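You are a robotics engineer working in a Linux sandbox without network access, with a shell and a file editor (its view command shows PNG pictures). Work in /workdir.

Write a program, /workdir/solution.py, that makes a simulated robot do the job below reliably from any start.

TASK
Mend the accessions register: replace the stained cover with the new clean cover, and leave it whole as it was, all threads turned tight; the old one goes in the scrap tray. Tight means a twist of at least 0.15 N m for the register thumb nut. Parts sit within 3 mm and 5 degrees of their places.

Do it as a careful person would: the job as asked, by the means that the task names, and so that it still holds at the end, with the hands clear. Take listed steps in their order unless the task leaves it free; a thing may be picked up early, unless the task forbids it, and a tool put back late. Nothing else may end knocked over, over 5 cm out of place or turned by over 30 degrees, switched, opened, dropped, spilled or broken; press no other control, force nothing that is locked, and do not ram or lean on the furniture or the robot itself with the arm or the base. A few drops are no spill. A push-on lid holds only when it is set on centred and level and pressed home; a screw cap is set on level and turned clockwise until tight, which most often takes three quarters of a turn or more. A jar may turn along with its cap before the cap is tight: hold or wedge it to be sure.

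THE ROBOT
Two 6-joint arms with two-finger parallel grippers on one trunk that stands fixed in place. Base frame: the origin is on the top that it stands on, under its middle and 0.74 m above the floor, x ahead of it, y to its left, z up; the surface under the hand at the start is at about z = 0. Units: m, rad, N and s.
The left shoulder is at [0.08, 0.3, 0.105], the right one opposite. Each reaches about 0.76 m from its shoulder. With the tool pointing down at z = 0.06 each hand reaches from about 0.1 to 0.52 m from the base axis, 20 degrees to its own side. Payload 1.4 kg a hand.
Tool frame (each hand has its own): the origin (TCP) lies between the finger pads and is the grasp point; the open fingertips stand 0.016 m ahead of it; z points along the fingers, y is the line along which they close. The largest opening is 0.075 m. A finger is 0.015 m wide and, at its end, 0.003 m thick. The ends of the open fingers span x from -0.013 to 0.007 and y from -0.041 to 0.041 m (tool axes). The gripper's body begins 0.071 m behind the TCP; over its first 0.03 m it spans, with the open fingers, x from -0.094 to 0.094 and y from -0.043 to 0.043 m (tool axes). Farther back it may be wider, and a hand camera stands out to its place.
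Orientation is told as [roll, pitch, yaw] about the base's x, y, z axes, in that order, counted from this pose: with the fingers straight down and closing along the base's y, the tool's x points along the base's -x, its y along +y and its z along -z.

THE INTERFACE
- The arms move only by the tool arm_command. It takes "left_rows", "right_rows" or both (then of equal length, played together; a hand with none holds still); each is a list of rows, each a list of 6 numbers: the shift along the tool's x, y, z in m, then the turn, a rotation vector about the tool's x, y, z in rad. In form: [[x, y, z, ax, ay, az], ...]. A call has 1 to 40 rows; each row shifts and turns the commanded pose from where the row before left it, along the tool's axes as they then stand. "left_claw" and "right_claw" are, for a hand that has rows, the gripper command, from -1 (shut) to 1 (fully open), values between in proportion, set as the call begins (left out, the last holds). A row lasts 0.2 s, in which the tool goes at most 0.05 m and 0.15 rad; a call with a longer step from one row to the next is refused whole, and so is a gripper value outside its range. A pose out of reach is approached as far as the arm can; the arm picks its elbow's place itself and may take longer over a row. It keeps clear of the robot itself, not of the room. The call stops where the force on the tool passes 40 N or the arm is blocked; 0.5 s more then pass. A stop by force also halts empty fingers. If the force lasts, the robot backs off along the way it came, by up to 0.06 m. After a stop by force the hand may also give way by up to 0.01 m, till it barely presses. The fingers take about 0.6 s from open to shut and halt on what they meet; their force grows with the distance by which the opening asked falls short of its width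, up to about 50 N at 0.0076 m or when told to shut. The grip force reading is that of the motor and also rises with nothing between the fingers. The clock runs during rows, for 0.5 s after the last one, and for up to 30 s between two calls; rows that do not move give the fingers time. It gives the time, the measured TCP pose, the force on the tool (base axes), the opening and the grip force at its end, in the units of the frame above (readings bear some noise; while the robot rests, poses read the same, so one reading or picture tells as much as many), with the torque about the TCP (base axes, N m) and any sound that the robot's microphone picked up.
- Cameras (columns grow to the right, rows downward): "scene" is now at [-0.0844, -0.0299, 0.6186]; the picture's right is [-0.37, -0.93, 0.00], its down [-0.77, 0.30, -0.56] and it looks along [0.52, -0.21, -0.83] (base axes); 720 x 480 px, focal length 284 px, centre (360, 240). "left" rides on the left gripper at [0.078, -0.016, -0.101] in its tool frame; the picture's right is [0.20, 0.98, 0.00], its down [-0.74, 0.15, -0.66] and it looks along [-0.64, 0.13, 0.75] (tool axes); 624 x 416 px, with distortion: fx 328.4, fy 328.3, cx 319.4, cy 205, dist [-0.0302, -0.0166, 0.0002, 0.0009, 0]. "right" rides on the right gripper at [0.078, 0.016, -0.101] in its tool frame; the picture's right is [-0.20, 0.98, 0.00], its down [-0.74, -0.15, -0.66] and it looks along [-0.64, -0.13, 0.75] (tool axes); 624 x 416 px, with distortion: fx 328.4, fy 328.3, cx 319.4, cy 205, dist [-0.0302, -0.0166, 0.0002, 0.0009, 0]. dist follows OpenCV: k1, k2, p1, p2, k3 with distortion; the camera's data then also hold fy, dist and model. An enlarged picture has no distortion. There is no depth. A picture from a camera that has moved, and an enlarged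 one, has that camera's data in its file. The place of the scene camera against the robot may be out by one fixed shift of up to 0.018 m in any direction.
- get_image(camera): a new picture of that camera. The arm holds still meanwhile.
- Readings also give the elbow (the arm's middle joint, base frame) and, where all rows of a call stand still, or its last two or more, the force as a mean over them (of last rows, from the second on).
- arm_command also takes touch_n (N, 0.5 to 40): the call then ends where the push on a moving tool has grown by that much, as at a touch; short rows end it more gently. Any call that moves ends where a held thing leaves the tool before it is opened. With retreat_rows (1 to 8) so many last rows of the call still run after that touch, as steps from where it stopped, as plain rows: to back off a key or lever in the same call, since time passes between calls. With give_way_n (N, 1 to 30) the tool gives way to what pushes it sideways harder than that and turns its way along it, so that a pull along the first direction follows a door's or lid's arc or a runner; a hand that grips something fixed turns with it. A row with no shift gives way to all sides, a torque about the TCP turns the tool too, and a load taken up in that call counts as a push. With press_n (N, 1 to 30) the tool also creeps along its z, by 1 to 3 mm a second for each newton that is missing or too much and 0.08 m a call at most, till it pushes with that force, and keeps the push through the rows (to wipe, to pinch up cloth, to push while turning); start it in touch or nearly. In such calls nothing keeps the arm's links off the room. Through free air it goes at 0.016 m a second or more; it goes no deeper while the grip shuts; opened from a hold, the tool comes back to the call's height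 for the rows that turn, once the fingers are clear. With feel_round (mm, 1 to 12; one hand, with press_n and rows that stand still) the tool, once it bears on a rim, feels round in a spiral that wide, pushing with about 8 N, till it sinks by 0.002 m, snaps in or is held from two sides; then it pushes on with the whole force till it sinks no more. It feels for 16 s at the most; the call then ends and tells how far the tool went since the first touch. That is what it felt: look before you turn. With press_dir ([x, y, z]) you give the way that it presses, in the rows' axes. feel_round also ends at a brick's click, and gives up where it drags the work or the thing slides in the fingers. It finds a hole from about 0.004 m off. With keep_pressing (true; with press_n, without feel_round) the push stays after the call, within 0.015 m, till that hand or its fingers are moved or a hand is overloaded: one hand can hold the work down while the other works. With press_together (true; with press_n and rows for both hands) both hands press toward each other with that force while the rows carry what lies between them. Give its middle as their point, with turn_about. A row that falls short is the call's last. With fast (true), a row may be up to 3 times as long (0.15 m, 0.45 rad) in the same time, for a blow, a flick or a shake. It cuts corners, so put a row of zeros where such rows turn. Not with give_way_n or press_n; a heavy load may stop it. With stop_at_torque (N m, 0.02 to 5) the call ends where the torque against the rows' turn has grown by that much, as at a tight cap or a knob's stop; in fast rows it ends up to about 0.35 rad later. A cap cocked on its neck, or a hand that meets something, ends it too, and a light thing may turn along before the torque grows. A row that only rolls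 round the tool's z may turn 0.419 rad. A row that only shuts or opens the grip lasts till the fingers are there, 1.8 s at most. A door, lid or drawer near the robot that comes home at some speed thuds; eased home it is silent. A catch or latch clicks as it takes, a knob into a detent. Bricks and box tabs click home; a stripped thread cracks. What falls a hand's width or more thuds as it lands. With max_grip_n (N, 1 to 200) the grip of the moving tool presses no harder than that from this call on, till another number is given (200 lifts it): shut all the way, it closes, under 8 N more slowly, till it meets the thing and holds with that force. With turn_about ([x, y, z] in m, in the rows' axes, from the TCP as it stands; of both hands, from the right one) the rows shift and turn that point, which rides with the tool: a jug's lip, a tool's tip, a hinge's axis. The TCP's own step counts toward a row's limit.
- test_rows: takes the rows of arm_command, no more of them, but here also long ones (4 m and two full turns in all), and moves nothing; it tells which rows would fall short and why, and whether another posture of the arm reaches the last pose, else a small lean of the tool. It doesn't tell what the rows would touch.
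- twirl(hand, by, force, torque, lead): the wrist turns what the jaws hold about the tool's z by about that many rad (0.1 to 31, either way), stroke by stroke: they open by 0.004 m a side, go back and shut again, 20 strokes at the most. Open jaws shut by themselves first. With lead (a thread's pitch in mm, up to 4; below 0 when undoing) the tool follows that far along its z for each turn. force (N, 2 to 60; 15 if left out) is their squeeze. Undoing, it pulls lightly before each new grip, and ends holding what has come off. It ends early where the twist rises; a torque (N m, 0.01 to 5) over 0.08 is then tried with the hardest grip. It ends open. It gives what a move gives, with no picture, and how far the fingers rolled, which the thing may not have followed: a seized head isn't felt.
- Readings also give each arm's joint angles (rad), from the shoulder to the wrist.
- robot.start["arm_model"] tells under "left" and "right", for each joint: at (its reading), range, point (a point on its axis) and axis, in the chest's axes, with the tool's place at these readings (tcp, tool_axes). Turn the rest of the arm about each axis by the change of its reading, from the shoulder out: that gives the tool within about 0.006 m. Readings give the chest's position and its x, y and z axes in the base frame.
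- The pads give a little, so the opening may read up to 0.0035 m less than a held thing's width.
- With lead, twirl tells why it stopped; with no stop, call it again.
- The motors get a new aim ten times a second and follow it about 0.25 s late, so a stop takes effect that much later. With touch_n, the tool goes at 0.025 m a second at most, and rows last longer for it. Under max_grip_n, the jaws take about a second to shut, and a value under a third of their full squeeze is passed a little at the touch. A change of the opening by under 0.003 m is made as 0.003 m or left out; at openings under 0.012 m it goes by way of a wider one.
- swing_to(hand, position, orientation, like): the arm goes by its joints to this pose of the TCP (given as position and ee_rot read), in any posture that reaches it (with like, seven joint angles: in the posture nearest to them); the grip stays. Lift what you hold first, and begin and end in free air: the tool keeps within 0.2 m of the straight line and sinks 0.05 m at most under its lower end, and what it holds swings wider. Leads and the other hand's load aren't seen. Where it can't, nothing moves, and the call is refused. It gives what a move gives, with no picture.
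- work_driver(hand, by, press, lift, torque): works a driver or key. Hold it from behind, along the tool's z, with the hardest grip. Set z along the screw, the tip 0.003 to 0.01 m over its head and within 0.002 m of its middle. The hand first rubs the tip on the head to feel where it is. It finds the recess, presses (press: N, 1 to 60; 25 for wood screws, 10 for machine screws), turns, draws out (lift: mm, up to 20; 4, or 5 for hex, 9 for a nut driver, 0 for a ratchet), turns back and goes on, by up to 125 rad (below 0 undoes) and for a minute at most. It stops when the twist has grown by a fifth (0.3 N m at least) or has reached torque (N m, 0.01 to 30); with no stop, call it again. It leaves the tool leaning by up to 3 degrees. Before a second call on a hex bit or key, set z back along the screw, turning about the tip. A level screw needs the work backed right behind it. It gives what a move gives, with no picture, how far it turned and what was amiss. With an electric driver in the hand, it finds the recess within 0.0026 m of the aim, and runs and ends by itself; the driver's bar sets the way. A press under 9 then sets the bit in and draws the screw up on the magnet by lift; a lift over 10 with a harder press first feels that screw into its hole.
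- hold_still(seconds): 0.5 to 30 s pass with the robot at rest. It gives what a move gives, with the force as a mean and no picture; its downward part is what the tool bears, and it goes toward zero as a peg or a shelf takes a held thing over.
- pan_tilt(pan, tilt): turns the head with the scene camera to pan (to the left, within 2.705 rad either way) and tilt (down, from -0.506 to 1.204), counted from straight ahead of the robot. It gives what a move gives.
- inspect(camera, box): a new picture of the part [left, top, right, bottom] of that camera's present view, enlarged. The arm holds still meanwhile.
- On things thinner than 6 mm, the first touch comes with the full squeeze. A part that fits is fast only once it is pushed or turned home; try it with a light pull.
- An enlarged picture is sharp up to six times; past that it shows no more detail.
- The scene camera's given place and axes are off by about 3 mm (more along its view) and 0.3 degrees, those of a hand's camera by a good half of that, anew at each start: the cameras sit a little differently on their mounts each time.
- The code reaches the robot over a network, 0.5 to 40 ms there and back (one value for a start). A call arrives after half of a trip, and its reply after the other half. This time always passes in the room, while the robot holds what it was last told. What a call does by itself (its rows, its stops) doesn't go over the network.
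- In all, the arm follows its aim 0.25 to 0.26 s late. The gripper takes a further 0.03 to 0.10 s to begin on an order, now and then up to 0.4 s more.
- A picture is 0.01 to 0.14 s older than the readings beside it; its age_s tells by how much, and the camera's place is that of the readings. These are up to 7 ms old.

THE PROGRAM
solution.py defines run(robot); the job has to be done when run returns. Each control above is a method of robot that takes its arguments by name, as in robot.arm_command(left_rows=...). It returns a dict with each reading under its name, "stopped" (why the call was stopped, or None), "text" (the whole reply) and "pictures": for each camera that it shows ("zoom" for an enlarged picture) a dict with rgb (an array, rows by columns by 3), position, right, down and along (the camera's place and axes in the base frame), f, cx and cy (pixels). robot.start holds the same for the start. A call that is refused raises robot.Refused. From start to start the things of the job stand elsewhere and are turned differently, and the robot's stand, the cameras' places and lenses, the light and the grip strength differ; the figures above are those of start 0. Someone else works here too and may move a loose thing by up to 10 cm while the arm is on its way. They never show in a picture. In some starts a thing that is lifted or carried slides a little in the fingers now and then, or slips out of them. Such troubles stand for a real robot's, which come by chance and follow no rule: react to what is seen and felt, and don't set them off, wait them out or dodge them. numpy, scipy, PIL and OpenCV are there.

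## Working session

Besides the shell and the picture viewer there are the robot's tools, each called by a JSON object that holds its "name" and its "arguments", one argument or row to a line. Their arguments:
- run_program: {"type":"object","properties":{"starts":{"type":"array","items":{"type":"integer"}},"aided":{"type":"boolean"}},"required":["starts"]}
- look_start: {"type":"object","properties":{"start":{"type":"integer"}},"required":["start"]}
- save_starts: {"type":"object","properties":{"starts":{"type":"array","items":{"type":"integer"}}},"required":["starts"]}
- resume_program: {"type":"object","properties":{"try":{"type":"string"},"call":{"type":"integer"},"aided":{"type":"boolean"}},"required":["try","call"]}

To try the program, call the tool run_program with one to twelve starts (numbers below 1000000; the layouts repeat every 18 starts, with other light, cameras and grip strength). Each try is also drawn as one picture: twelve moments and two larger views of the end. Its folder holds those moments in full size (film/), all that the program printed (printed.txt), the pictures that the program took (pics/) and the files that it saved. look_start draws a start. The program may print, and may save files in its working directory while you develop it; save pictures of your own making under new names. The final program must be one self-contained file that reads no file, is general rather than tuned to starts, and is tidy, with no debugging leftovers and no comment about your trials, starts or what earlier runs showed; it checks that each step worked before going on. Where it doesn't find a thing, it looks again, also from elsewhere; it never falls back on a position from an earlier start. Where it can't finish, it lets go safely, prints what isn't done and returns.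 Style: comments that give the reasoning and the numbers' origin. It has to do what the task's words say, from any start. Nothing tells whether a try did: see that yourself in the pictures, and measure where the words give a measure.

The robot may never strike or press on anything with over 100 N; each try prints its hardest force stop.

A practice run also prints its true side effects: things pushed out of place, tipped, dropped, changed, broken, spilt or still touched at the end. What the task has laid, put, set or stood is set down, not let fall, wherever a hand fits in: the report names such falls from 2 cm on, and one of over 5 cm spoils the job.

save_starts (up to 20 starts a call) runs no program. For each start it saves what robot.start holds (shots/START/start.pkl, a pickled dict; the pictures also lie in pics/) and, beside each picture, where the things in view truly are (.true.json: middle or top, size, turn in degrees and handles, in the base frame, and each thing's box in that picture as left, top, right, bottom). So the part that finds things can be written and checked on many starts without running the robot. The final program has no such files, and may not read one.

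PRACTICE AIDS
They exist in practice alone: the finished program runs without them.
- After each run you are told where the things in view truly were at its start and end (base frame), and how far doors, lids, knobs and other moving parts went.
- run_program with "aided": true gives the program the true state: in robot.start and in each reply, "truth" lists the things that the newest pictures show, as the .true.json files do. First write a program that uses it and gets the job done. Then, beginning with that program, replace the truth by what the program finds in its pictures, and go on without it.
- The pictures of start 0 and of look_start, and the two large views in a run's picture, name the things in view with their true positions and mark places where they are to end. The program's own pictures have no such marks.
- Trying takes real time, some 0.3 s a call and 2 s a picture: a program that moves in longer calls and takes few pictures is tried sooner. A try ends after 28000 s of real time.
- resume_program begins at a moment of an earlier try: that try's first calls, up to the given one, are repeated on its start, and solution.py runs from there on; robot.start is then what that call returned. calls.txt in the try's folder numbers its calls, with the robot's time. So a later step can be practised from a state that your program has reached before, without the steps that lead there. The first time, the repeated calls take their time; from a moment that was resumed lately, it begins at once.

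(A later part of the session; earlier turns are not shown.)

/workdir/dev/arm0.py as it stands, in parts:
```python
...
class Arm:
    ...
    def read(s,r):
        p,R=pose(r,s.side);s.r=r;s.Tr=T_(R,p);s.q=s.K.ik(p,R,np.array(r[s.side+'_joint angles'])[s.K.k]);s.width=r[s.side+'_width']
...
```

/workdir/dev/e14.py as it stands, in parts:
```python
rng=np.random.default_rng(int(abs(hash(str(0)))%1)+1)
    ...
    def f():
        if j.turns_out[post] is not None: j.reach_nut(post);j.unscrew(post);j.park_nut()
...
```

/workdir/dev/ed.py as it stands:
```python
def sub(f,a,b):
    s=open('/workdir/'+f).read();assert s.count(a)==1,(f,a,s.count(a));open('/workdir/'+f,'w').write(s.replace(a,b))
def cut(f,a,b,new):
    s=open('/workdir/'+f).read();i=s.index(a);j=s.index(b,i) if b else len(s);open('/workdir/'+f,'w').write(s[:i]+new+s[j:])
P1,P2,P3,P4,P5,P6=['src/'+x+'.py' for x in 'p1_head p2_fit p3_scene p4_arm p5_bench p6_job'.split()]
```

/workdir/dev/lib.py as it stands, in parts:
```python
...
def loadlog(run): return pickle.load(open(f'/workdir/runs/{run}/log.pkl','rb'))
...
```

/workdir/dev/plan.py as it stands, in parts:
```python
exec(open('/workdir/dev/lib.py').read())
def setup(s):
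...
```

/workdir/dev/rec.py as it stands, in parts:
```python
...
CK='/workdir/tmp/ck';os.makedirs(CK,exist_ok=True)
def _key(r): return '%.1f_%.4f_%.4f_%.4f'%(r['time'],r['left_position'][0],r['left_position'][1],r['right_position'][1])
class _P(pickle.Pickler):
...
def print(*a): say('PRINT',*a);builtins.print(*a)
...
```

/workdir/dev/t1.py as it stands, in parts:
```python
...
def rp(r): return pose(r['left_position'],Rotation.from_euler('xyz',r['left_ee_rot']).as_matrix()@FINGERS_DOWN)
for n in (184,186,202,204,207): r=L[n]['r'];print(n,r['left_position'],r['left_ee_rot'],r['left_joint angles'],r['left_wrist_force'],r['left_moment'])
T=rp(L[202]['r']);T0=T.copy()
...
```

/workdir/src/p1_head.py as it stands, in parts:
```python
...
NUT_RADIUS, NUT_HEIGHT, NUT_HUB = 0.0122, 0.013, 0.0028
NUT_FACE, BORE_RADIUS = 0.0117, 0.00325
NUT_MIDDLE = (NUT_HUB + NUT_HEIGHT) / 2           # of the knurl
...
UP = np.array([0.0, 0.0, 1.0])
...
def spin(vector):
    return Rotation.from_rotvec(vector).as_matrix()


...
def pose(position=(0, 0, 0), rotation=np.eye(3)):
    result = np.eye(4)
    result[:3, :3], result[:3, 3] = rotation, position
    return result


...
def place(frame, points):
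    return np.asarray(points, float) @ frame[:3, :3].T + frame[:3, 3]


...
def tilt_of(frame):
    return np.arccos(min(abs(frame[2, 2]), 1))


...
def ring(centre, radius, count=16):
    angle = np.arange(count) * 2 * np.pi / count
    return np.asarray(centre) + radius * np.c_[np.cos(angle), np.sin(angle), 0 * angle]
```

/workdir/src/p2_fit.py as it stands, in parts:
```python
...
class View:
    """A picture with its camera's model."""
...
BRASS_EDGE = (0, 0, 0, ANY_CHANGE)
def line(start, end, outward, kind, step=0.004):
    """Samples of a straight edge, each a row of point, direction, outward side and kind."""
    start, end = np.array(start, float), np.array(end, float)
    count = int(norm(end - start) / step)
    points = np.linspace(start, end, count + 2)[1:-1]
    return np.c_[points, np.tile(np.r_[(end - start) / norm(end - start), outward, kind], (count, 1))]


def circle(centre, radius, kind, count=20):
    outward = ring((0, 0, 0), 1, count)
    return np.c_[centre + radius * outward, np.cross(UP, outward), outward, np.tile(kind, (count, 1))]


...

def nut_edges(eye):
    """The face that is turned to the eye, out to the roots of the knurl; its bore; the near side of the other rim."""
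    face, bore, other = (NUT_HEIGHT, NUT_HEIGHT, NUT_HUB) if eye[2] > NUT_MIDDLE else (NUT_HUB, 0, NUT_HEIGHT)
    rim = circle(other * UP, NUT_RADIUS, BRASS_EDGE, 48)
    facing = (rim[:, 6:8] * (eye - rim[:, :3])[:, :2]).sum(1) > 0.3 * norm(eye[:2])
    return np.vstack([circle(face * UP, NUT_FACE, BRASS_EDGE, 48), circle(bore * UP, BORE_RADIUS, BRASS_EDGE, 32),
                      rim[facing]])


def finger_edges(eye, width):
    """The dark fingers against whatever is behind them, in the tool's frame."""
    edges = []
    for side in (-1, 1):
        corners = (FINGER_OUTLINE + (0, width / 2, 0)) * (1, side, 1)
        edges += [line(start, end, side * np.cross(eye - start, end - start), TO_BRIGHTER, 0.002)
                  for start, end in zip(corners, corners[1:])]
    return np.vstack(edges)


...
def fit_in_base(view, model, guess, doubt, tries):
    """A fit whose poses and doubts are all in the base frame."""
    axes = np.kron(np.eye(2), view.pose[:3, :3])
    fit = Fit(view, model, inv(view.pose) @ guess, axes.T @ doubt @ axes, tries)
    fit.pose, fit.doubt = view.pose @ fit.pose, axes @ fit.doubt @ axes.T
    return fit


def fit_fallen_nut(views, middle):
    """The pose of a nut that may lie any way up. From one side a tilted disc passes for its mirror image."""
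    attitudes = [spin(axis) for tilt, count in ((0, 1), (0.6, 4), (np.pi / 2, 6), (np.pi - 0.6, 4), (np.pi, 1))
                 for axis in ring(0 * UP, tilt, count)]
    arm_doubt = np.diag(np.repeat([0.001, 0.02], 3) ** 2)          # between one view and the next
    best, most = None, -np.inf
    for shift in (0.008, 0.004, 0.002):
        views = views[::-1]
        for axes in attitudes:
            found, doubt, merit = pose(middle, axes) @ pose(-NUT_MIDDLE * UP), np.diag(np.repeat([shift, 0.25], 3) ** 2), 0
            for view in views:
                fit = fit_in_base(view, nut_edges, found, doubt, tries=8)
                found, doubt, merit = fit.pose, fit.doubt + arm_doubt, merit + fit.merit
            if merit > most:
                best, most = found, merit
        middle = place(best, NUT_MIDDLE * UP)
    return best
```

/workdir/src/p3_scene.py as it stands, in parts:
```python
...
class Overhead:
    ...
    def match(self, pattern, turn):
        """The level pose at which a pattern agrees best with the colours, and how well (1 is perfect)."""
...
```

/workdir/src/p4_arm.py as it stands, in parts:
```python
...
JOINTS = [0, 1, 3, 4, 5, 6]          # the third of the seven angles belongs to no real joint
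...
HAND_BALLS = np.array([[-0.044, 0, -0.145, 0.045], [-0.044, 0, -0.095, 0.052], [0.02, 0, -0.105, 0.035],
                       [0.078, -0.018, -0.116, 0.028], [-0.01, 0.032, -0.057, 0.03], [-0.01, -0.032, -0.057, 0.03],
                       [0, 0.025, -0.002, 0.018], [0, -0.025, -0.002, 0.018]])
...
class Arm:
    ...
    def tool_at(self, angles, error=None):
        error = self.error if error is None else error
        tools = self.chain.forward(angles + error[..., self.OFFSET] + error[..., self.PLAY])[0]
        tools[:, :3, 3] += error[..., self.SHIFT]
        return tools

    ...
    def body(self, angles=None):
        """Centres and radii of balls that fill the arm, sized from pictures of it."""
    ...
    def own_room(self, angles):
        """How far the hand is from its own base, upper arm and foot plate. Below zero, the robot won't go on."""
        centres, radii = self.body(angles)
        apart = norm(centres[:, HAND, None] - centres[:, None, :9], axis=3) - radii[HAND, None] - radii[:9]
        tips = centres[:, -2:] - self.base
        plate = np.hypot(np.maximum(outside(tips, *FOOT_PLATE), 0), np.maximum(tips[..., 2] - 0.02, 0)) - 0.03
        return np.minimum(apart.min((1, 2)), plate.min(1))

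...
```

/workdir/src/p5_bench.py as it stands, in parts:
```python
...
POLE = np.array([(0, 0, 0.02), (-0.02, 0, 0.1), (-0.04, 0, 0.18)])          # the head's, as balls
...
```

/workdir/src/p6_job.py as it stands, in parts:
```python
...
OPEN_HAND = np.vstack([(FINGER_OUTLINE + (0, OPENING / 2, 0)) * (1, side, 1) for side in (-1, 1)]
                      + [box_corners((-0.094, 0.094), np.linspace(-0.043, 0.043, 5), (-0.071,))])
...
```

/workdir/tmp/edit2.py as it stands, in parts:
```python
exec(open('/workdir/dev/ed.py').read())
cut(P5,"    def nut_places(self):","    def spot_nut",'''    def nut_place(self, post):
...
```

View /workdir/tmp/m.png

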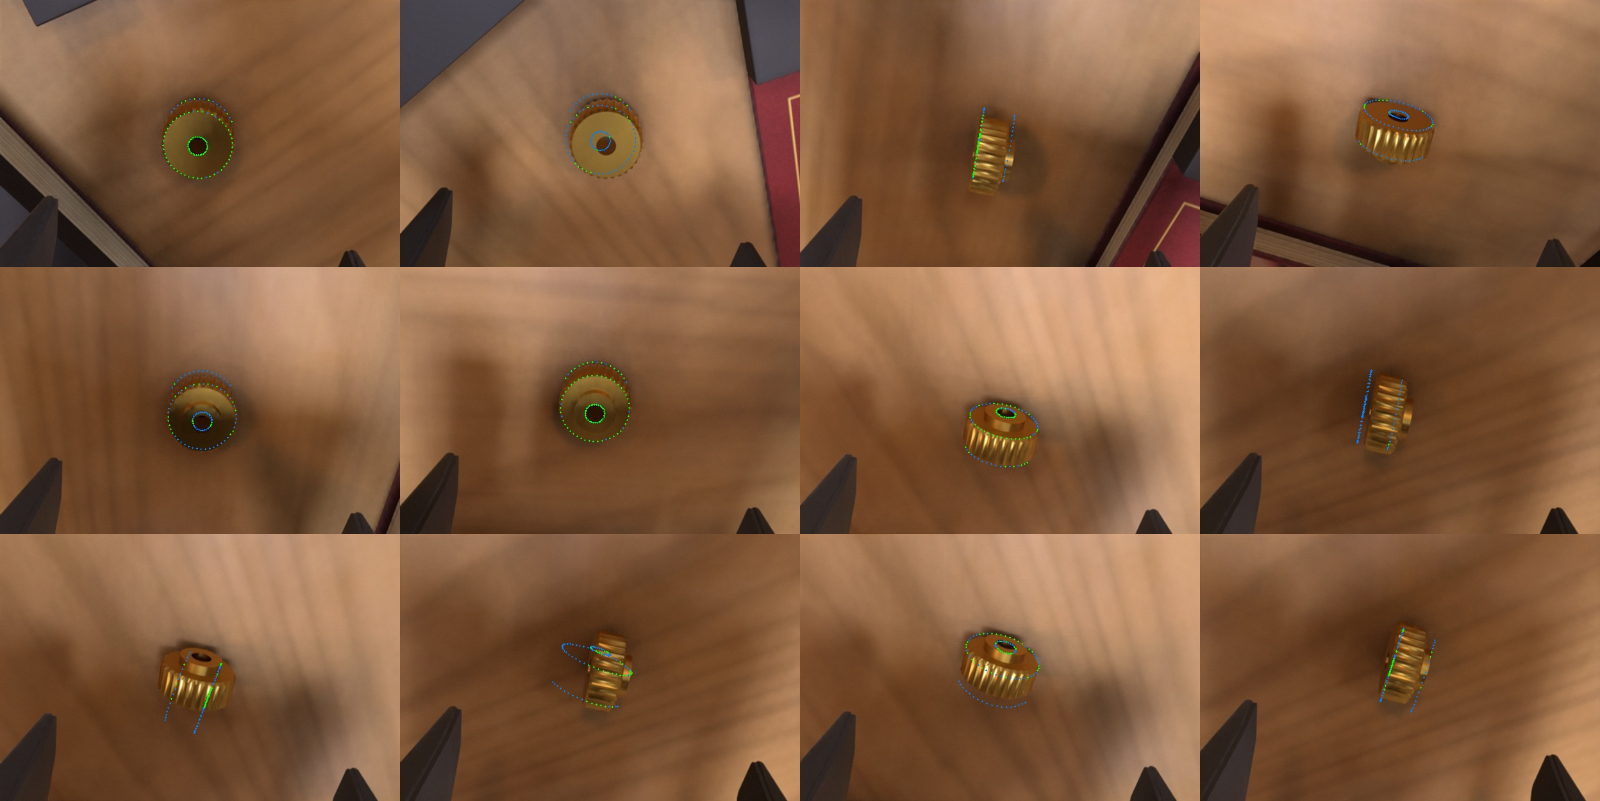

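```bash
cd /workdir; cat > tmp/t.py <<'E'
exec(open('/workdir/dev/lib.py').read())
import re
class U(pickle.Unpickler):
    def persistent_load(s,p): return None if p[0]=='rb' else globals()[p[1]]
CK=sorted(glob.glob('tmp/ck/*.pkl'),key=os.path.getmtime)[-9:]
jobs=[U(open(f,'rb')).load() for f in CK]
OH=OPEN_HAND
for s in (0,2,9):
    L=loadlog(f'038_start{s}');log={e['n']:e for e in L['log']}
    j=[x[0] for x in jobs if x[1]=='flips' and np.allclose(x[3]['left_position'],L['start']['left_position']) and np.allclose(x[3]['right_position'],L['start']['right_position'])][0];a=j.worker
    for l in open(f'runs/038_start{s}/trace.txt'):
        m=re.match(r'\[(\d+) \d+\]   mv l',l)
        if not m or int(m[1])<90 or int(m[1])>160: continue
        r=log[int(m[1])]['r'];T=a.tool_at(np.array(r['left_joint angles'])[JOINTS])[0]
        if T[2,3]<.04 and tilt_of(T)>.3:
            P=place(T,OH);b=place(T,HAND_BALLS[:,:3])[:,2]-HAND_BALLS[:,3]
            print(s,m[1],'z',T[:3,2].round(2),'x.up %.2f'%T[2,0],'lean %.2f'%tilt_of(T),'tips %.1f'%(P[:14,2].min()*1e3),'box %.1f'%(P[14:,2].min()*1e3),'balls',(b[:4]*1e3).round(),l[l.index('miss'):].strip()[:90].replace('  ',' '))
E
python tmp/t.py
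```

```text
0 95 z [ 0.26 -0.57 -0.78] x.up -0.62 lean 0.67 tips 14.2 box 27.2 balls [126.  80.  65.  44.] miss [-0.2 0.5 -3. ] [ 1 11 1 -2 2 0] w 51.700 F [-0.5 -0.4 2.3] Mz 0.060
0 96 z [ 0.25 -0.56 -0.79] x.up -0.62 lean 0.66 tips 1.4 box 15.3 balls [114.  67.  53.  33.] miss [-1.7 3.3 -0.7] [-1 -4 -2 23 -2 1] w 51.300 F [-1.5 3.8 8.1] Mz -0.100
0 97 z [ 0.25 -0.56 -0.79] x.up -0.62 lean 0.66 tips 1.4 box 15.2 balls [114.  67.  53.  33.] miss [-1.6 3.3 -0.6] [ 3 -4 -3 23 4 1] w 51.300 F [-0.2 3.5 7.2] Mz -0.120
0 98 z [ 0.25 -0.56 -0.79] x.up -0.62 lean 0.67 tips 1.6 box 15.3 balls [114.  67.  53.  33.] miss [-0.6 3.7 -0.6] [-3 -5 -1 20 0 -2] w 51.300 F [-2.  3.7 7. ] Mz -0.040
0 103 z [-0.59 -0.15 -0.79] x.up 0.61 lean 0.66 tips 19.9 box 32.7 balls [ 78.  32.  95. 147.] miss [ 2.2 -6.7 1.5] [ 10 -8 -13 -20  7  7] w 23.100 F [-3.2 1.9 0.1] Mz 0.040
0 104 z [-0.62 -0.16 -0.77] x.up 0.64 lean 0.69 tips 9.0 box 17.1 balls [ 62.  17.  82. 136.] miss [ 1.2 -4.3 5.1] [ -3 -7 -7 -3 -23 -11] w 23.100 F [0. 1.1 3.8] Mz 0.000
0 124 z [-0.59 -0.19 -0.78] x.up 0.62 lean 0.67 tips 20.4 box 31.6 balls [ 76.  30.  94. 146.] miss [-1. -0. -2.8] [ 7 7 -1 -4 8 -1] w 23.500 F [-4.  1.9 -0.3] Mz -0.010
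0 125 z [-0.6  -0.2  -0.78] x.up 0.63 lean 0.68 tips 8.9 box 19.1 balls [ 63.  17.  82. 135.] miss [-0.6 0.6 1.2] [ 0 -6 3 2 -1 -2] w 23.500 F [-0.7 -1.1 0.9] Mz -0.020
0 140 z [-0.6  -0.2  -0.78] x.up 0.63 lean 0.68 tips 24.1 box 34.2 balls [ 78.  32.  98. 150.] miss [ 0.7 -1.1 2.7] [ 0 -1 -9 10 -3 -1] w 52.000 F [-0.6 -0.8 0.9] Mz -0.070
0 141 z [-0.61 -0.19 -0.77] x.up 0.63 lean 0.69 tips 7.2 box 16.5 balls [ 61.  15.  80. 133.] miss [-1.8 1.9 0.6] [ 0 0 3 10 -2 0] w 52.000 F [-1.4 0.  3.6] Mz -0.110
0 142 z [-0.6  -0.19 -0.77] x.up 0.63 lean 0.68 tips 6.7 box 16.3 balls [ 61.  15.  80. 132.] miss [-1.1 1.5 0.5] [-1 1 1 10 -1 1] w 52.000 F [-3.2 1.6 2.1] Mz -0.020
0 148 z [-0.6  -0.17 -0.79] x.up -0.62 lean 0.67 tips 12.7 box 26.2 balls [125.  79.  64.  44.] miss [ 2.8 -0.1 -1.1] [-2 1 -1 -7 12 -1] w 23.500 F [-3.3 2. -0.7] Mz 0.030
0 149 z [-0.6  -0.18 -0.78] x.up -0.62 lean 0.68 tips 3.3 box 15.6 balls [115.  69.  54.  33.] miss [ 0.5 -2.1 5. ] [ 3 -18 -2  0  1 -2] w 23.500 F [1.5 1.5 5.4] Mz -0.020
2 92 z [ 0.38  0.5  -0.78] x.up 0.63 lean 0.68 tips 22.4 box 32.8 balls [ 77.  31.  96. 148.] miss [-0.7 0.8 0.2] [ 0 -1 1 2 -3 3] w 52.600 F [ 0.8 -0.1 1.1] Mz 0.040
2 93 z [ 0.38  0.5  -0.78] x.up 0.63 lean 0.68 tips 7.9 box 18.6 balls [ 63.  17.  82. 133.] miss [-0.6 0.4 0.8] [ 1 -4 1 2 -2 3] w 52.600 F [ 0.2 -0.9 2.1] Mz 0.070
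2 98 z [-0.61 -0.14 -0.78] x.up -0.62 lean 0.67 tips 15.6 box 28.8 balls [128.  81.  67.  46.] miss [ 1.6 -2.1 -0.9] [ 6  2 -3 -11  8  3] w 23.800 F [-3.9 1.6 -1.8] Mz 0.000
2 99 z [-0.61 -0.14 -0.78] x.up -0.63 lean 0.68 tips 4.9 box 16.8 balls [116.  71.  55.  34.] miss [-0.1 0.1 3. ] [ -2 -12 -2  9 -2  0] w 23.800 F [-0.4 -0.8 5.6] Mz -0.040
2 119 z [-0.53  0.3  -0.8 ] x.up 0.60 lean 0.65 tips 22.0 box 35.8 balls [ 81.  34.  98. 149.] miss [ 2.2 -2.5 1.3] [-2 -5 -9 -3 2 0] w 23.300 F [-2.5 3.6 -0.6] Mz -0.010
2 120 z [-0.54  0.32 -0.78] x.up 0.63 lean 0.68 tips 6.8 box 17.1 balls [ 61.  15.  80. 132.] miss [-2.  1.1 0.7] [ 3 -9 13 -6 -3 -1] w 23.300 F [0.3 0.3 1.2] Mz -0.010
2 135 z [ 0.16 -0.6  -0.79] x.up -0.62 lean 0.66 tips 18.4 box 32.3 balls [131.  84.  70.  50.] miss [-1.5 2.6 -2.7] [ 1 3 2 9 -3 -1] w 52.100 F [-0.3 0.5 1.3] Mz 0.080
2 136 z [ 0.17 -0.61 -0.78] x.up -0.63 lean 0.68 tips 7.1 box 18.6 balls [118.  73.  57.  36.] miss [ 0.8 -0.4 0.6] [ 2 -1 0 -3 8 3] w 52.100 F [-0.6 0.4 3.1] Mz -0.020
2 141 z [-0.59 -0.13 -0.79] x.up 0.61 lean 0.65 tips 19.9 box 33.5 balls [ 78.  31.  95. 146.] miss [ 4.2 -0.3 -1. ] [-3 -6 -6 -5 22 9] w 23.500 F [-3.6 2.1 -1.2] Mz 0.030
2 142 z [-0.63 -0.14 -0.76] x.up 0.65 lean 0.71 tips 13.6 box 20.6 balls [ 65.  20.  86. 139.] miss [-3.3 -2.3 7.5] [ 4 -9 -6 22 -27 -2] w 23.500 F [1.6 0.9 6.1] Mz -0.020
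9 94 z [-0.38 -0.5  -0.77] x.up 0.63 lean 0.68 tips 19.9 box 29.6 balls [ 74.  28.  93. 145.] miss [-0.2 -1.  0.7] [ 1 -2 2 0 -5 -3] w 52.500 F [0.4 0.9 2.3] Mz 0.020
9 95 z [-0.39 -0.5  -0.77] x.up 0.64 lean 0.69 tips 8.6 box 17.6 balls [ 62.  16.  82. 134.] miss [-0. -0.7 4.8] [ 0 -1 -11 22 -6 -3] w 52.500 F [0.7 0. 4.4] Mz -0.170
9 96 z [-0.39 -0.5  -0.77] x.up 0.64 lean 0.69 tips 8.2 box 17.3 balls [ 62.  16.  81. 134.] miss [ 0.5 -0.9 4.4] [ 1  0 -12 21 -4  4] w 52.500 F [4.2 0.9 6.2] Mz -0.230
9 97 z [-0.38 -0.5  -0.78] x.up 0.63 lean 0.68 tips 7.8 box 17.7 balls [ 62.  16.  81. 133.] miss [0.3 0.2 3.7] [-3 -6 -5 12 -3 2] w 52.500 F [4.4 1.2 9. ] Mz -0.220
9 102 z [ 0.63  0.04 -0.77] x.up -0.63 lean 0.69 tips 10.7 box 21.9 balls [122.  76.  60.  39.] miss [-0.7 0.9 -5.4] [ 5 -1 24 -26  4 -3] w 23.400 F [ 0.7 -0.5 1.7] Mz -0.060
9 103 z [ 0.64  0.05 -0.76] x.up -0.65 lean 0.70 tips 8.0 box 17.4 balls [118.  73.  56.  34.] miss [ 3.8 -0.8 6.5] [ 2 -5 -18 15 22 -1] w 23.400 F [-4.4 1.3 12.3] Mz 0.000
9 123 z [ 0.62 -0.07 -0.78] x.up -0.63 lean 0.68 tips 18.1 box 30.5 balls [130.  84.  69.  48.] miss [-1.6 0.4 1.4] [ -1 -16  1  7 -10 -6] w 24.000 F [ 2. -2.4 1.1] Mz -0.100
9 124 z [ 0.64 -0.07 -0.77] x.up -0.64 lean 0.69 tips 4.9 box 15.2 balls [116.  70.  54.  32.] miss [ 1.8 -1.2 2.8] [ 2 -3 -5 1 12 1] w 24.000 F [-0.2 1.  7.1] Mz -0.100
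9 139 z [-0.08  0.62 -0.78] x.up 0.62 lean 0.67 tips 20.9 box 32.0 balls [ 76.  30.  95. 147.] miss [ 0.8 -0.4 2.5] [ 0 -10 -1  3  5  2] w 52.500 F [-1.2 1.2 0.7] Mz 0.040
9 140 z [-0.09  0.63 -0.77] x.up 0.63 lean 0.69 tips 8.3 box 17.6 balls [ 62.  16.  82. 134.] miss [0.1 1.3 5.2] [-5 -7 -6 21 -3 -3] w 52.500 F [-0.4 -0.4 5.6] Mz -0.020
9 141 z [-0.08  0.63 -0.77] x.up 0.63 lean 0.69 tips 8.7 box 18.1 balls [ 62.  16.  82. 134.] miss [-0.6 0.7 4.9] [ 1 -7 -5 19 0 -1] w 52.500 F [2.1 1.7 8.7] Mz 0.140
9 142 z [-0.09  0.63 -0.77] x.up 0.63 lean 0.69 tips 8.4 box 17.8 balls [ 62.  16.  81. 134.] miss [0. 1.1 5. ] [-3 -7 -6 20 0 0] w 52.500 F [-1. -1.6 11.1] Mz -0.180
9 143 z [-0.08  0.63 -0.77] x.up 0.63 lean 0.69 tips 8.1 box 17.5 balls [ 61.  16.  81. 134.] miss [-0.6 0.6 4.8] [ 2 -7 -6 19 1 1] w 52.500 F [ 1.4 -0.9 13. ] Mz 0.280
9 148 z [-0.33 -0.53 -0.78] x.up -0.62 lean 0.67 tips 15.0 box 27.6 balls [127.  81.  66.  45.] miss [ 1.7 0.1 -1.6] [ 5 -14 14 -22 19 18] w 23.400 F [ 0.9 -3.2 2.1] Mz 0.080
9 149 z [-0.36 -0.53 -0.76] x.up -0.64 lean 0.70 tips 6.2 box 15.7 balls [116.  71.  55.  33.] miss [ 0.3 -2.1 4.2] [-13 -4 -9  7 -21  0] w 23.400 F [-0.8 1.7 8.3] Mz 0.070
```

View /workdir/runs/038_start9/film.png

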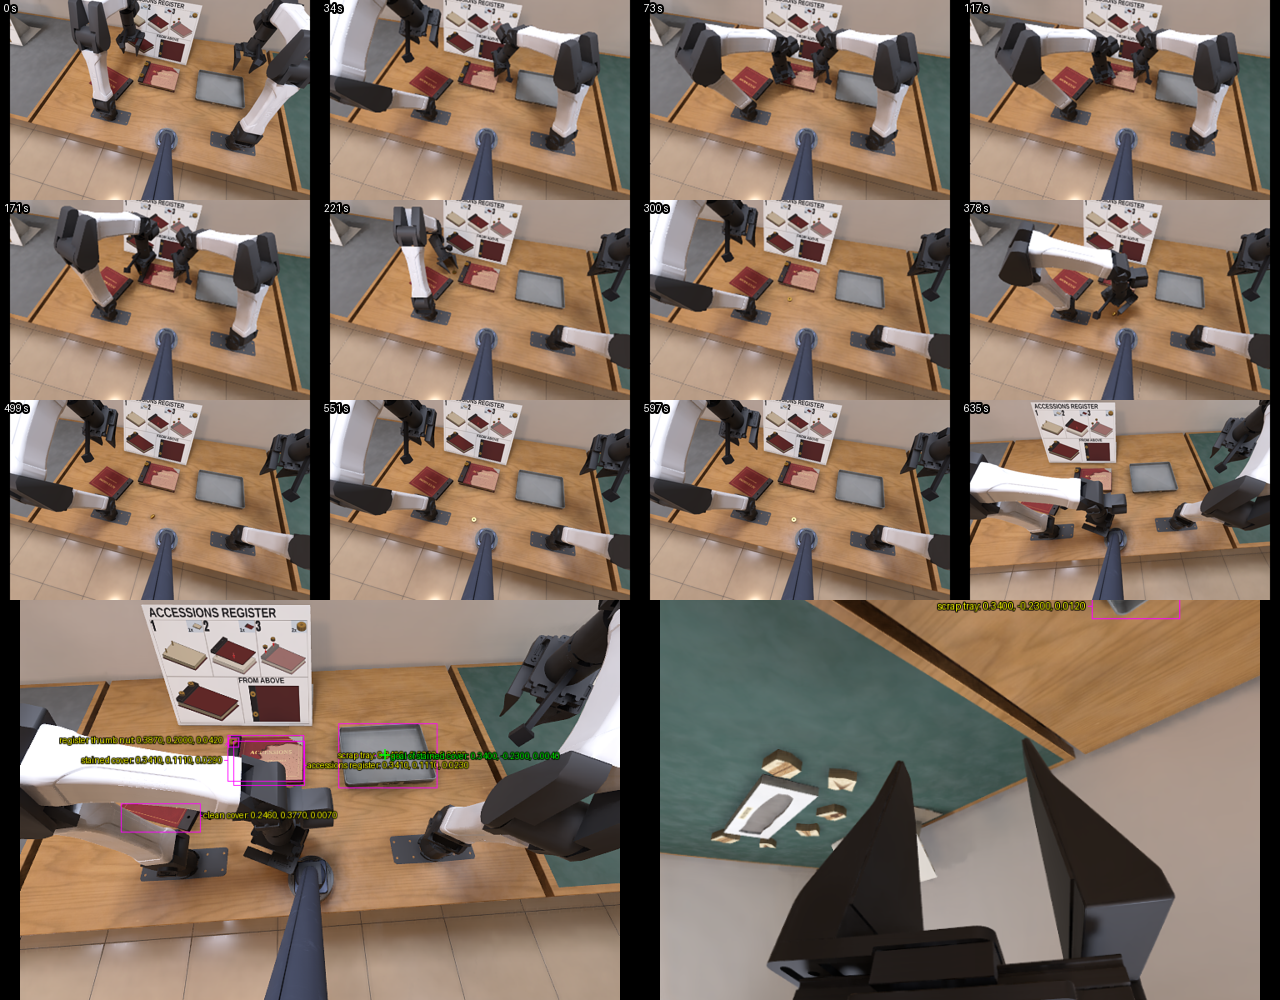

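```bash
cd /workdir; cat > tmp/t.py <<'E'
exec(open('/workdir/dev/lib.py').read())
L=loadlog('038_start0');last=None
for e in L['log']:
    if e['n']<86 or e['n']>120: continue
    T=[(t['name'][-8:],t['centre'][:2]) for t in e['r'].get('truth',[]) if t['name'] in('accessions register','clean cover')]
    print(e['n'],e['name'],list(e['r'].get('pictures',{})),T)
E
python tmp/t.py; ls runs/038_start0/ runs/038_start0/film | head -60
```

```text
86 get_image ['scene'] [('register', [0.253, -0.129]), ('an cover', [0.222, 0.139])]
87 hold_still [] [('register', [0.253, -0.129]), ('an cover', [0.222, 0.139])]
88 arm_command [] [('register', [0.253, -0.129]), ('an cover', [0.222, 0.139])]
89 arm_command [] [('register', [0.253, -0.129]), ('an cover', [0.222, 0.139])]
90 inspect ['zoom'] [('register', [0.253, -0.129]), ('an cover', [0.222, 0.139])]
91 arm_command [] [('register', [0.253, -0.129]), ('an cover', [0.222, 0.139])]
92 inspect ['zoom'] [('register', [0.253, -0.129]), ('an cover', [0.222, 0.139])]
93 inspect ['zoom'] [('register', [0.253, -0.129]), ('an cover', [0.222, 0.139])]
94 arm_command [] [('register', [0.253, -0.129]), ('an cover', [0.222, 0.139])]
95 arm_command [] [('register', [0.253, -0.129]), ('an cover', [0.222, 0.139])]
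96 arm_command [] [('register', [0.253, -0.129]), ('an cover', [0.222, 0.139])]
97 arm_command [] [('register', [0.253, -0.129]), ('an cover', [0.222, 0.139])]
98 arm_command [] [('register', [0.253, -0.129]), ('an cover', [0.222, 0.139])]
99 arm_command [] [('register', [0.253, -0.129]), ('an cover', [0.222, 0.139])]
100 arm_command [] [('register', [0.253, -0.129]), ('an cover', [0.222, 0.139])]
101 get_image ['scene'] [('register', [0.253, -0.129]), ('an cover', [0.222, 0.139])]
102 arm_command [] [('register', [0.253, -0.129]), ('an cover', [0.222, 0.139])]
103 arm_command [] [('register', [0.253, -0.129]), ('an cover', [0.222, 0.139])]
104 arm_command [] [('register', [0.253, -0.129]), ('an cover', [0.222, 0.139])]
105 arm_command [] [('register', [0.253, -0.129]), ('an cover', [0.222, 0.139])]
106 arm_command [] [('register', [0.254, -0.133]), ('an cover', [0.222, 0.139])]
107 arm_command [] [('register', [0.254, -0.134]), ('an cover', [0.222, 0.139])]
108 arm_command [] [('register', [0.254, -0.134]), ('an cover', [0.222, 0.139])]
109 pan_tilt [] [('register', [0.254, -0.134]), ('an cover', [0.222, 0.139])]
110 get_image ['scene'] [('register', [0.254, -0.134]), ('an cover', [0.222, 0.139])]
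111 arm_command [] [('register', [0.254, -0.134]), ('an cover', [0.222, 0.139])]
112 arm_command [] [('register', [0.254, -0.134]), ('an cover', [0.222, 0.139])]
113 inspect ['zoom'] [('register', [0.254, -0.134]), ('an cover', [0.222, 0.139])]
114 arm_command [] [('register', [0.254, -0.134]), ('an cover', [0.222, 0.139])]
115 inspect ['zoom'] [('register', [0.254, -0.134]), ('an cover', [0.222, 0.139])]
116 inspect ['zoom'] [('register', [0.254, -0.134]), ('an cover', [0.222, 0.139])]
117 arm_command [] [('register', [0.254, -0.134]), ('an cover', [0.222, 0.139])]
118 arm_command [] [('register', [0.254, -0.134]), ('an cover', [0.222, 0.139])]
119 arm_command [] [('register', [0.254, -0.134]), ('an cover', [0.222, 0.139])]
120 arm_command [] [('register', [0.254, -0.134]), ('an cover', [0.222, 0.139])]
runs/038_start0/:
calls.txt
f000.jpg
f005.jpg
f006.jpg
f009.jpg
f017.jpg
f019.jpg
f023.jpg
f029.jpg
f034.jpg
f038.jpg
f042.jpg
f047.jpg
f051.jpg
f055.jpg
f059.jpg
f063.jpg
f067.jpg
f070.jpg
f073.jpg
f076.jpg
f080.jpg
f093.jpg
f116.jpg
f138.jpg
f161.jpg
f162.jpg
film
film.png
log.pkl
pics
printed.txt
solution.py
trace.txt
views092.pkl
views115.pkl
views137.pkl
views160.pkl
x092.jpg
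x115.jpg
x137.jpg
x160.jpg

runs/038_start0/film:
00_0s.png
01_25s.png
02_54s.png
03_82s.png
04_107s.png
05_138s.png
06_165s.png
07_206s.png
08_243s.png
09_283s.png
10_336s.png
11_386s.png
```

```bash
cd /workdir; cat > dev/att2.py <<'E'
exec(open('/workdir/dev/lib.py').read())
import re
from multiprocessing import Pool
src=open('/workdir/src/p2_fit.py').read();src=src[src.index('def fit_fallen_nut'):].replace('return best','return best,most')
for a,b in zip(sys.argv[2::2],sys.argv[3::2]): assert a in src,a;src=src.replace(a,b)
exec(src)
def one(f):
    V,m,r,tr=pickle.load(open(f,'rb'));views=[]
    for d in V: v=View.__new__(View);v.__dict__.update(d);views.append(v)
    tr=min(tr,key=lambda t:norm(np.array(t[0])/1e3-m));out=[];rng=np.random.default_rng(0);t=time.time()
    for k in range(3):
        b,most=fit_fallen_nut(views,m+(k>0)*rng.normal(0,1,3)*[.005,.005,.003])
        out.append('%3.0f° z%4.1f m%3.0f'%(np.degrees(np.arccos(b[2,2])),place(b,NUT_MIDDLE*UP)[2]*1e3,most))
    return f[14:-4].replace('_start','/').replace('/views','/')+f' true {tr[1]:3} z{tr[0][2]:3} | '+' | '.join(out)+' %.0fs'%((time.time()-t)/3)
with Pool(4) as p:
    for l in p.imap(one,sorted(glob.glob(f'/workdir/runs/{sys.argv[1]}/views*.pkl'))): print(l,flush=True)
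E
nproc; export OMP_NUM_THREADS=1 OPENBLAS_NUM_THREADS=1; python dev/att2.py '038*' ; python dev/att2.py '038*' '[0.001, 0.02]' '[0.0025, 0.03]'
cat > tmp/t.py <<'E'
exec(open('/workdir/dev/lib.py').read())
class U(pickle.Unpickler):
    def persistent_load(s,p): return None if p[0]=='rb' else globals()[p[1]]
jobs=[U(open(f,'rb')).load() for f in sorted(glob.glob('tmp/ck/*.pkl'),key=os.path.getmtime)[-9:]]
for s in (2,9):
    L=loadlog(f'038_start{s}')
    j=[x[0] for x in jobs if x[1]=='flips' and np.allclose(x[3]['left_position'],L['start']['left_position'])][0];a=j.worker
    for e in L['log']:
        if "robot's body" in e['r'].get('text',''):
            q=np.array(e['r']['left_joint angles'])[JOINTS];c,r=a.body(q[None]);c=c[0]-a.error[a.SHIFT];d=cdist(c,POLE)-r[:,None]-.05;i=np.unravel_index(d.argmin(),d.shape)
            ax=norm(c[:,:2],axis=1)-r
            print(s,e['n'],'pole %.0f'%(d.min()*1e3),i[0]-len(r),i[1],(c[i[0]]*1e3).round(),'axis %.0f'%(ax.min()*1e3),(c[ax.argmin()]*1e3).round(),'own %.0f'%(a.own_room(q[None])[0]*1e3))
E
python tmp/t.py
```

```text
2
038/0/092 true   0 z  7 |   1° z 7.1 m152 |   1° z 7.5 m152 |   1° z 6.8 m149 14s
038/0/115 true  90 z 13 |  90° z11.0 m142 |  90° z11.1 m144 |  91° z 8.8 m101 15s
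038/0/137 true  90 z 13 |  90° z11.6 m139 |  90° z11.6 m139 |  90° z11.5 m139 15s
038/0/160 true   0 z  7 |   0° z 7.2 m152 |   0° z 7.4 m152 |   0° z 7.6 m152 15s
038/2/089 true   0 z  7 |   2° z11.6 m136 |   2° z11.9 m131 |   2° z10.2 m128 16s
038/2/110 true  90 z 13 |  90° z12.8 m100 |  90° z10.3 m 91 | 100° z 2.8 m 71 16s
038/2/132 true 180 z  7 | 179° z11.6 m140 | 179° z11.5 m137 | 179° z 9.6 m132 16s
038/9/091 true   0 z  7 |   2° z 9.0 m146 |   2° z11.3 m148 |   2° z10.3 m143 15s
038/9/114 true  90 z 13 |  91° z 9.0 m114 |  92° z 8.3 m111 |  92° z-4.5 m 78 15s
038/9/136 true 139 z 13 | 179° z 7.5 m148 | 179° z 7.7 m147 | 180° z 7.2 m148 15s
038/9/160 true  90 z 13 |  92° z14.9 m110 |  92° z14.3 m 85 | 133° z10.1 m 71 15s
038/9/189 true  90 z 13 |  80° z22.9 m 73 |  90° z17.0 m 72 |  82° z18.5 m 74 15s
038/9/208 true  90 z 12 |  97° z24.8 m 82 |  89° z16.5 m105 |  90° z21.1 m 75 7s
038/9/226 true  90 z 12 |  90° z13.4 m 96 |  64° z17.1 m 84 |  86° z 6.2 m 74 7s
038/0/092 true   0 z  7 |   1° z 6.1 m159 |   1° z 6.5 m158 |   1° z 5.5 m160 15s
038/0/115 true  90 z 13 |  90° z 9.6 m157 |  90° z 9.8 m155 |  90° z 9.7 m155 15s
038/0/137 true  90 z 13 |  90° z 9.2 m148 |  90° z 9.2 m148 |  90° z 9.2 m147 15s
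038/0/160 true   0 z  7 |   0° z 6.8 m158 |   0° z 6.4 m154 |   0° z 6.8 m159 15s
038/2/089 true   0 z  7 |   1° z 6.1 m153 |   1° z 7.4 m150 |   1° z 7.3 m151 15s
038/2/110 true  90 z 13 |  90° z10.7 m151 |  90° z10.7 m150 | 100° z 2.6 m 72 15s
038/2/132 true 180 z  7 | 179° z 8.0 m144 | 179° z 8.3 m144 | 179° z 6.6 m146 15s
038/9/091 true   0 z  7 |   2° z 8.1 m156 |   2° z 6.4 m156 |   2° z 7.8 m152 15s
038/9/114 true  90 z 13 |  92° z 8.0 m123 |  90° z 7.2 m115 |  87° z11.3 m 64 15s
038/9/136 true 139 z 13 | 180° z 6.9 m149 | 180° z 5.5 m152 | 180° z 5.6 m154 16s
038/9/160 true  90 z 13 |  91° z12.7 m129 |  91° z12.2 m123 | 133° z 9.9 m 73 16s
038/9/189 true  90 z 13 |  80° z22.7 m 82 |  95° z13.0 m 75 |  94° z16.8 m 84 16s
038/9/208 true  90 z 12 |  97° z29.6 m 85 |  82° z19.2 m 77 |  89° z22.2 m 74 7s
038/9/226 true  90 z 12 |  91° z10.1 m108 |  65° z18.0 m 82 |  99° z 7.1 m 78 7s
2 150 pole 26 -7 2 [ 85.  30. 185.] axis 38 [ 85.  30. 185.] own 84
2 159 pole 29 -7 2 [ 87.  28. 181.] axis 40 [ 87.  28. 181.] own 85
2 167 pole 28 -7 2 [ 86.  30. 180.] axis 39 [ 86.  30. 180.] own 83
2 175 pole 30 -7 2 [ 89.  28. 180.] axis 41 [ 89.  28. 180.] own 84
2 183 pole 29 -7 2 [ 88.  30. 179.] axis 41 [ 88.  30. 179.] own 82
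2 191 pole 28 -7 2 [ 87.  29. 180.] axis 40 [ 87.  29. 180.] own 83
2 199 pole 29 -7 2 [ 87.  31. 179.] axis 41 [ 87.  31. 179.] own 82
2 207 pole 29 -7 2 [ 88.  30. 179.] axis 41 [ 88.  30. 179.] own 82
9 163 pole 21 -7 1 [ 82.  52. 143.] axis 41 [ 86.  12. 214.] own 67
9 165 pole 20 -7 1 [ 82.  51. 143.] axis 41 [ 86.  12. 214.] own 68
9 167 pole 20 -7 1 [ 82.  51. 143.] axis 41 [ 86.  12. 214.] own 68
9 169 pole 20 -7 1 [ 82.  51. 143.] axis 41 [ 86.  12. 214.] own 68
9 171 pole 20 -7 1 [ 82.  51. 143.] axis 41 [ 86.  12. 214.] own 68
9 173 pole 20 -7 1 [ 82.  51. 143.] axis 41 [ 86.  12. 214.] own 68
9 232 pole 18 -7 1 [ 75.  68. 129.] axis 45 [ 83.  35. 203.] own 48
9 235 pole 17 -7 1 [ 74.  68. 129.] axis 44 [ 82.  35. 203.] own 48
9 238 pole 17 -7 1 [ 74.  68. 127.] axis 44 [ 82.  35. 201.] own 48
9 259 pole 8 -7 2 [ 56.  54. 178.] axis 12 [ 55.  15. 249.] own 50
9 278 pole 16 -7 2 [ 65.  55. 177.] axis 23 [ 66.  15. 248.] own 47
9 280 pole 16 -7 2 [ 65.  55. 176.] axis 22 [ 66.  15. 247.] own 47
9 282 pole 17 -7 2 [ 65.  55. 177.] axis 23 [ 66.  15. 248.] own 47
```

```bash
cd /workdir; cat > tmp/edit3.py <<'E'
exec(open('/workdir/dev/ed.py').read())
cut(P2,"def nut_edges(eye):","def finger_edges",'''def nut_edges(eye):
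    """The face that is turned to the eye, out to the roots of the knurl; its bore; the near side of the other rim."""
    near, bore, far = (NUT_HEIGHT, NUT_HEIGHT, NUT_HUB) if eye[2] > NUT_MIDDLE else (NUT_HUB, 0, NUT_HEIGHT)
    toward, slope = eye * [1, 1, 0] / norm(eye[:2]), abs(eye[2] - NUT_MIDDLE) / norm(eye[:2])
    face, rim = circle(near * UP, NUT_FACE, BRASS_EDGE, 48), circle(far * UP, NUT_RADIUS, BRASS_EDGE, 48)
    edges = [rim[rim[:, 6:9] @ toward > 0.3]]
    # Seen edge on, face and bore shrink to one line, which any straight edge would match several times over.
    edges += [face, circle(bore * UP, BORE_RADIUS, BRASS_EDGE, 32)] if slope > 0.2 else [face[face[:, 6:9] @ toward > 0]]
    for outward in (np.cross(UP, toward), np.cross(toward, UP)) if slope < 0.8 else ():
        side = NUT_RADIUS * outward
        edges.append(line(side + NUT_HUB * UP, side + NUT_HEIGHT * UP, outward, BRASS_EDGE, 0.001))
    return np.vstack(edges)


''')
cut(P2,"def fit_fallen_nut",None,'''def fit_fallen_nut(views, middle):
    """The pose of a nut that may lie any way up, or None. From one side a tilted disc passes for its mirror image."""
    attitudes = [spin(axis) for tilt, count in ((0, 1), (0.6, 5), (np.pi / 2, 10), (np.pi - 0.6, 5), (np.pi, 1))
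                 for axis in ring(0 * UP, tilt, count)]
    arm_doubt = np.diag(np.repeat([0.002, 0.03], 3) ** 2)          # between one view and the next

    def in_both(found, shift, views):
        doubt, merit = np.diag(np.repeat([shift, 0.25], 3) ** 2), 0
        for view in views:
            fit = fit_in_base(view, nut_edges, found, doubt, tries=10)
            found, doubt, merit = fit.pose, fit.doubt + arm_doubt, merit + fit.merit
        return merit, found

    # The best pose so far, even if wrong, tells better where the nut's middle is.
    most, best = 0, None
    for shift in (0.008, 0.004, 0.004, 0.003, 0.003, 0.002):
        views = views[::-1]
        guesses = [pose(middle, axes) @ pose(-NUT_MIDDLE * UP) for axes in attitudes]
        merit, found = max((in_both(guess, shift, views) for guess in guesses), key=lambda result: result[0])
        if merit < 1.05 * most and most > 95:
            break
        if merit > most:
            most, best = merit, found
        middle = place(found, NUT_MIDDLE * UP)
    return best

''')
E
python tmp/edit3.py; export OMP_NUM_THREADS=1 OPENBLAS_NUM_THREADS=1; sed -i 's/Pool(4)/Pool(2)/' dev/att2.py; python dev/att2.py '038*'
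```

```text
038/0/092 true   0 z  7 |   1° z 6.2 m161 |   1° z 6.8 m160 |   1° z 6.1 m159 9s
038/0/115 true  90 z 13 |  90° z 9.9 m168 |  90° z 9.6 m172 |  91° z 9.2 m165 11s
038/0/137 true  90 z 13 |  90° z 9.3 m166 |  90° z 9.4 m167 |  90° z 9.3 m165 9s
038/0/160 true   0 z  7 |   0° z 6.9 m158 |   1° z 6.1 m157 |   1° z 6.3 m152 11s
038/2/089 true   0 z  7 |   1° z 7.5 m149 |   1° z 7.8 m149 |   1° z 7.4 m151 8s
038/2/110 true  90 z 13 |  90° z12.6 m161 |  90° z12.5 m163 |  90° z12.5 m162 9s
038/2/132 true 180 z  7 | 179° z 9.2 m144 | 179° z11.7 m149 | 179° z 6.6 m138 10s
038/9/091 true   0 z  7 |   2° z 8.2 m158 |   2° z 8.8 m157 |   3° z 8.0 m152 8s
038/9/114 true  90 z 13 |  90° z 6.6 m111 |  90° z 7.1 m109 |  90° z 6.1 m108 14s
038/9/136 true 139 z 13 | 179° z 7.6 m152 | 179° z 7.8 m152 | 180° z 5.9 m156 10s
038/9/160 true  90 z 13 |  90° z10.5 m103 |  91° z13.9 m107 |  88° z11.7 m103 14s
038/9/189 true  90 z 13 |  87° z15.3 m100 |  87° z16.1 m100 |  89° z12.0 m 95 10s
038/9/208 true  90 z 12 |  91° z13.7 m 99 |  87° z14.5 m110 |  90° z13.3 m100 8s
038/9/226 true  90 z 12 |  91° z13.9 m109 |  91° z11.0 m100 |  91° z 9.0 m 97 18s
```

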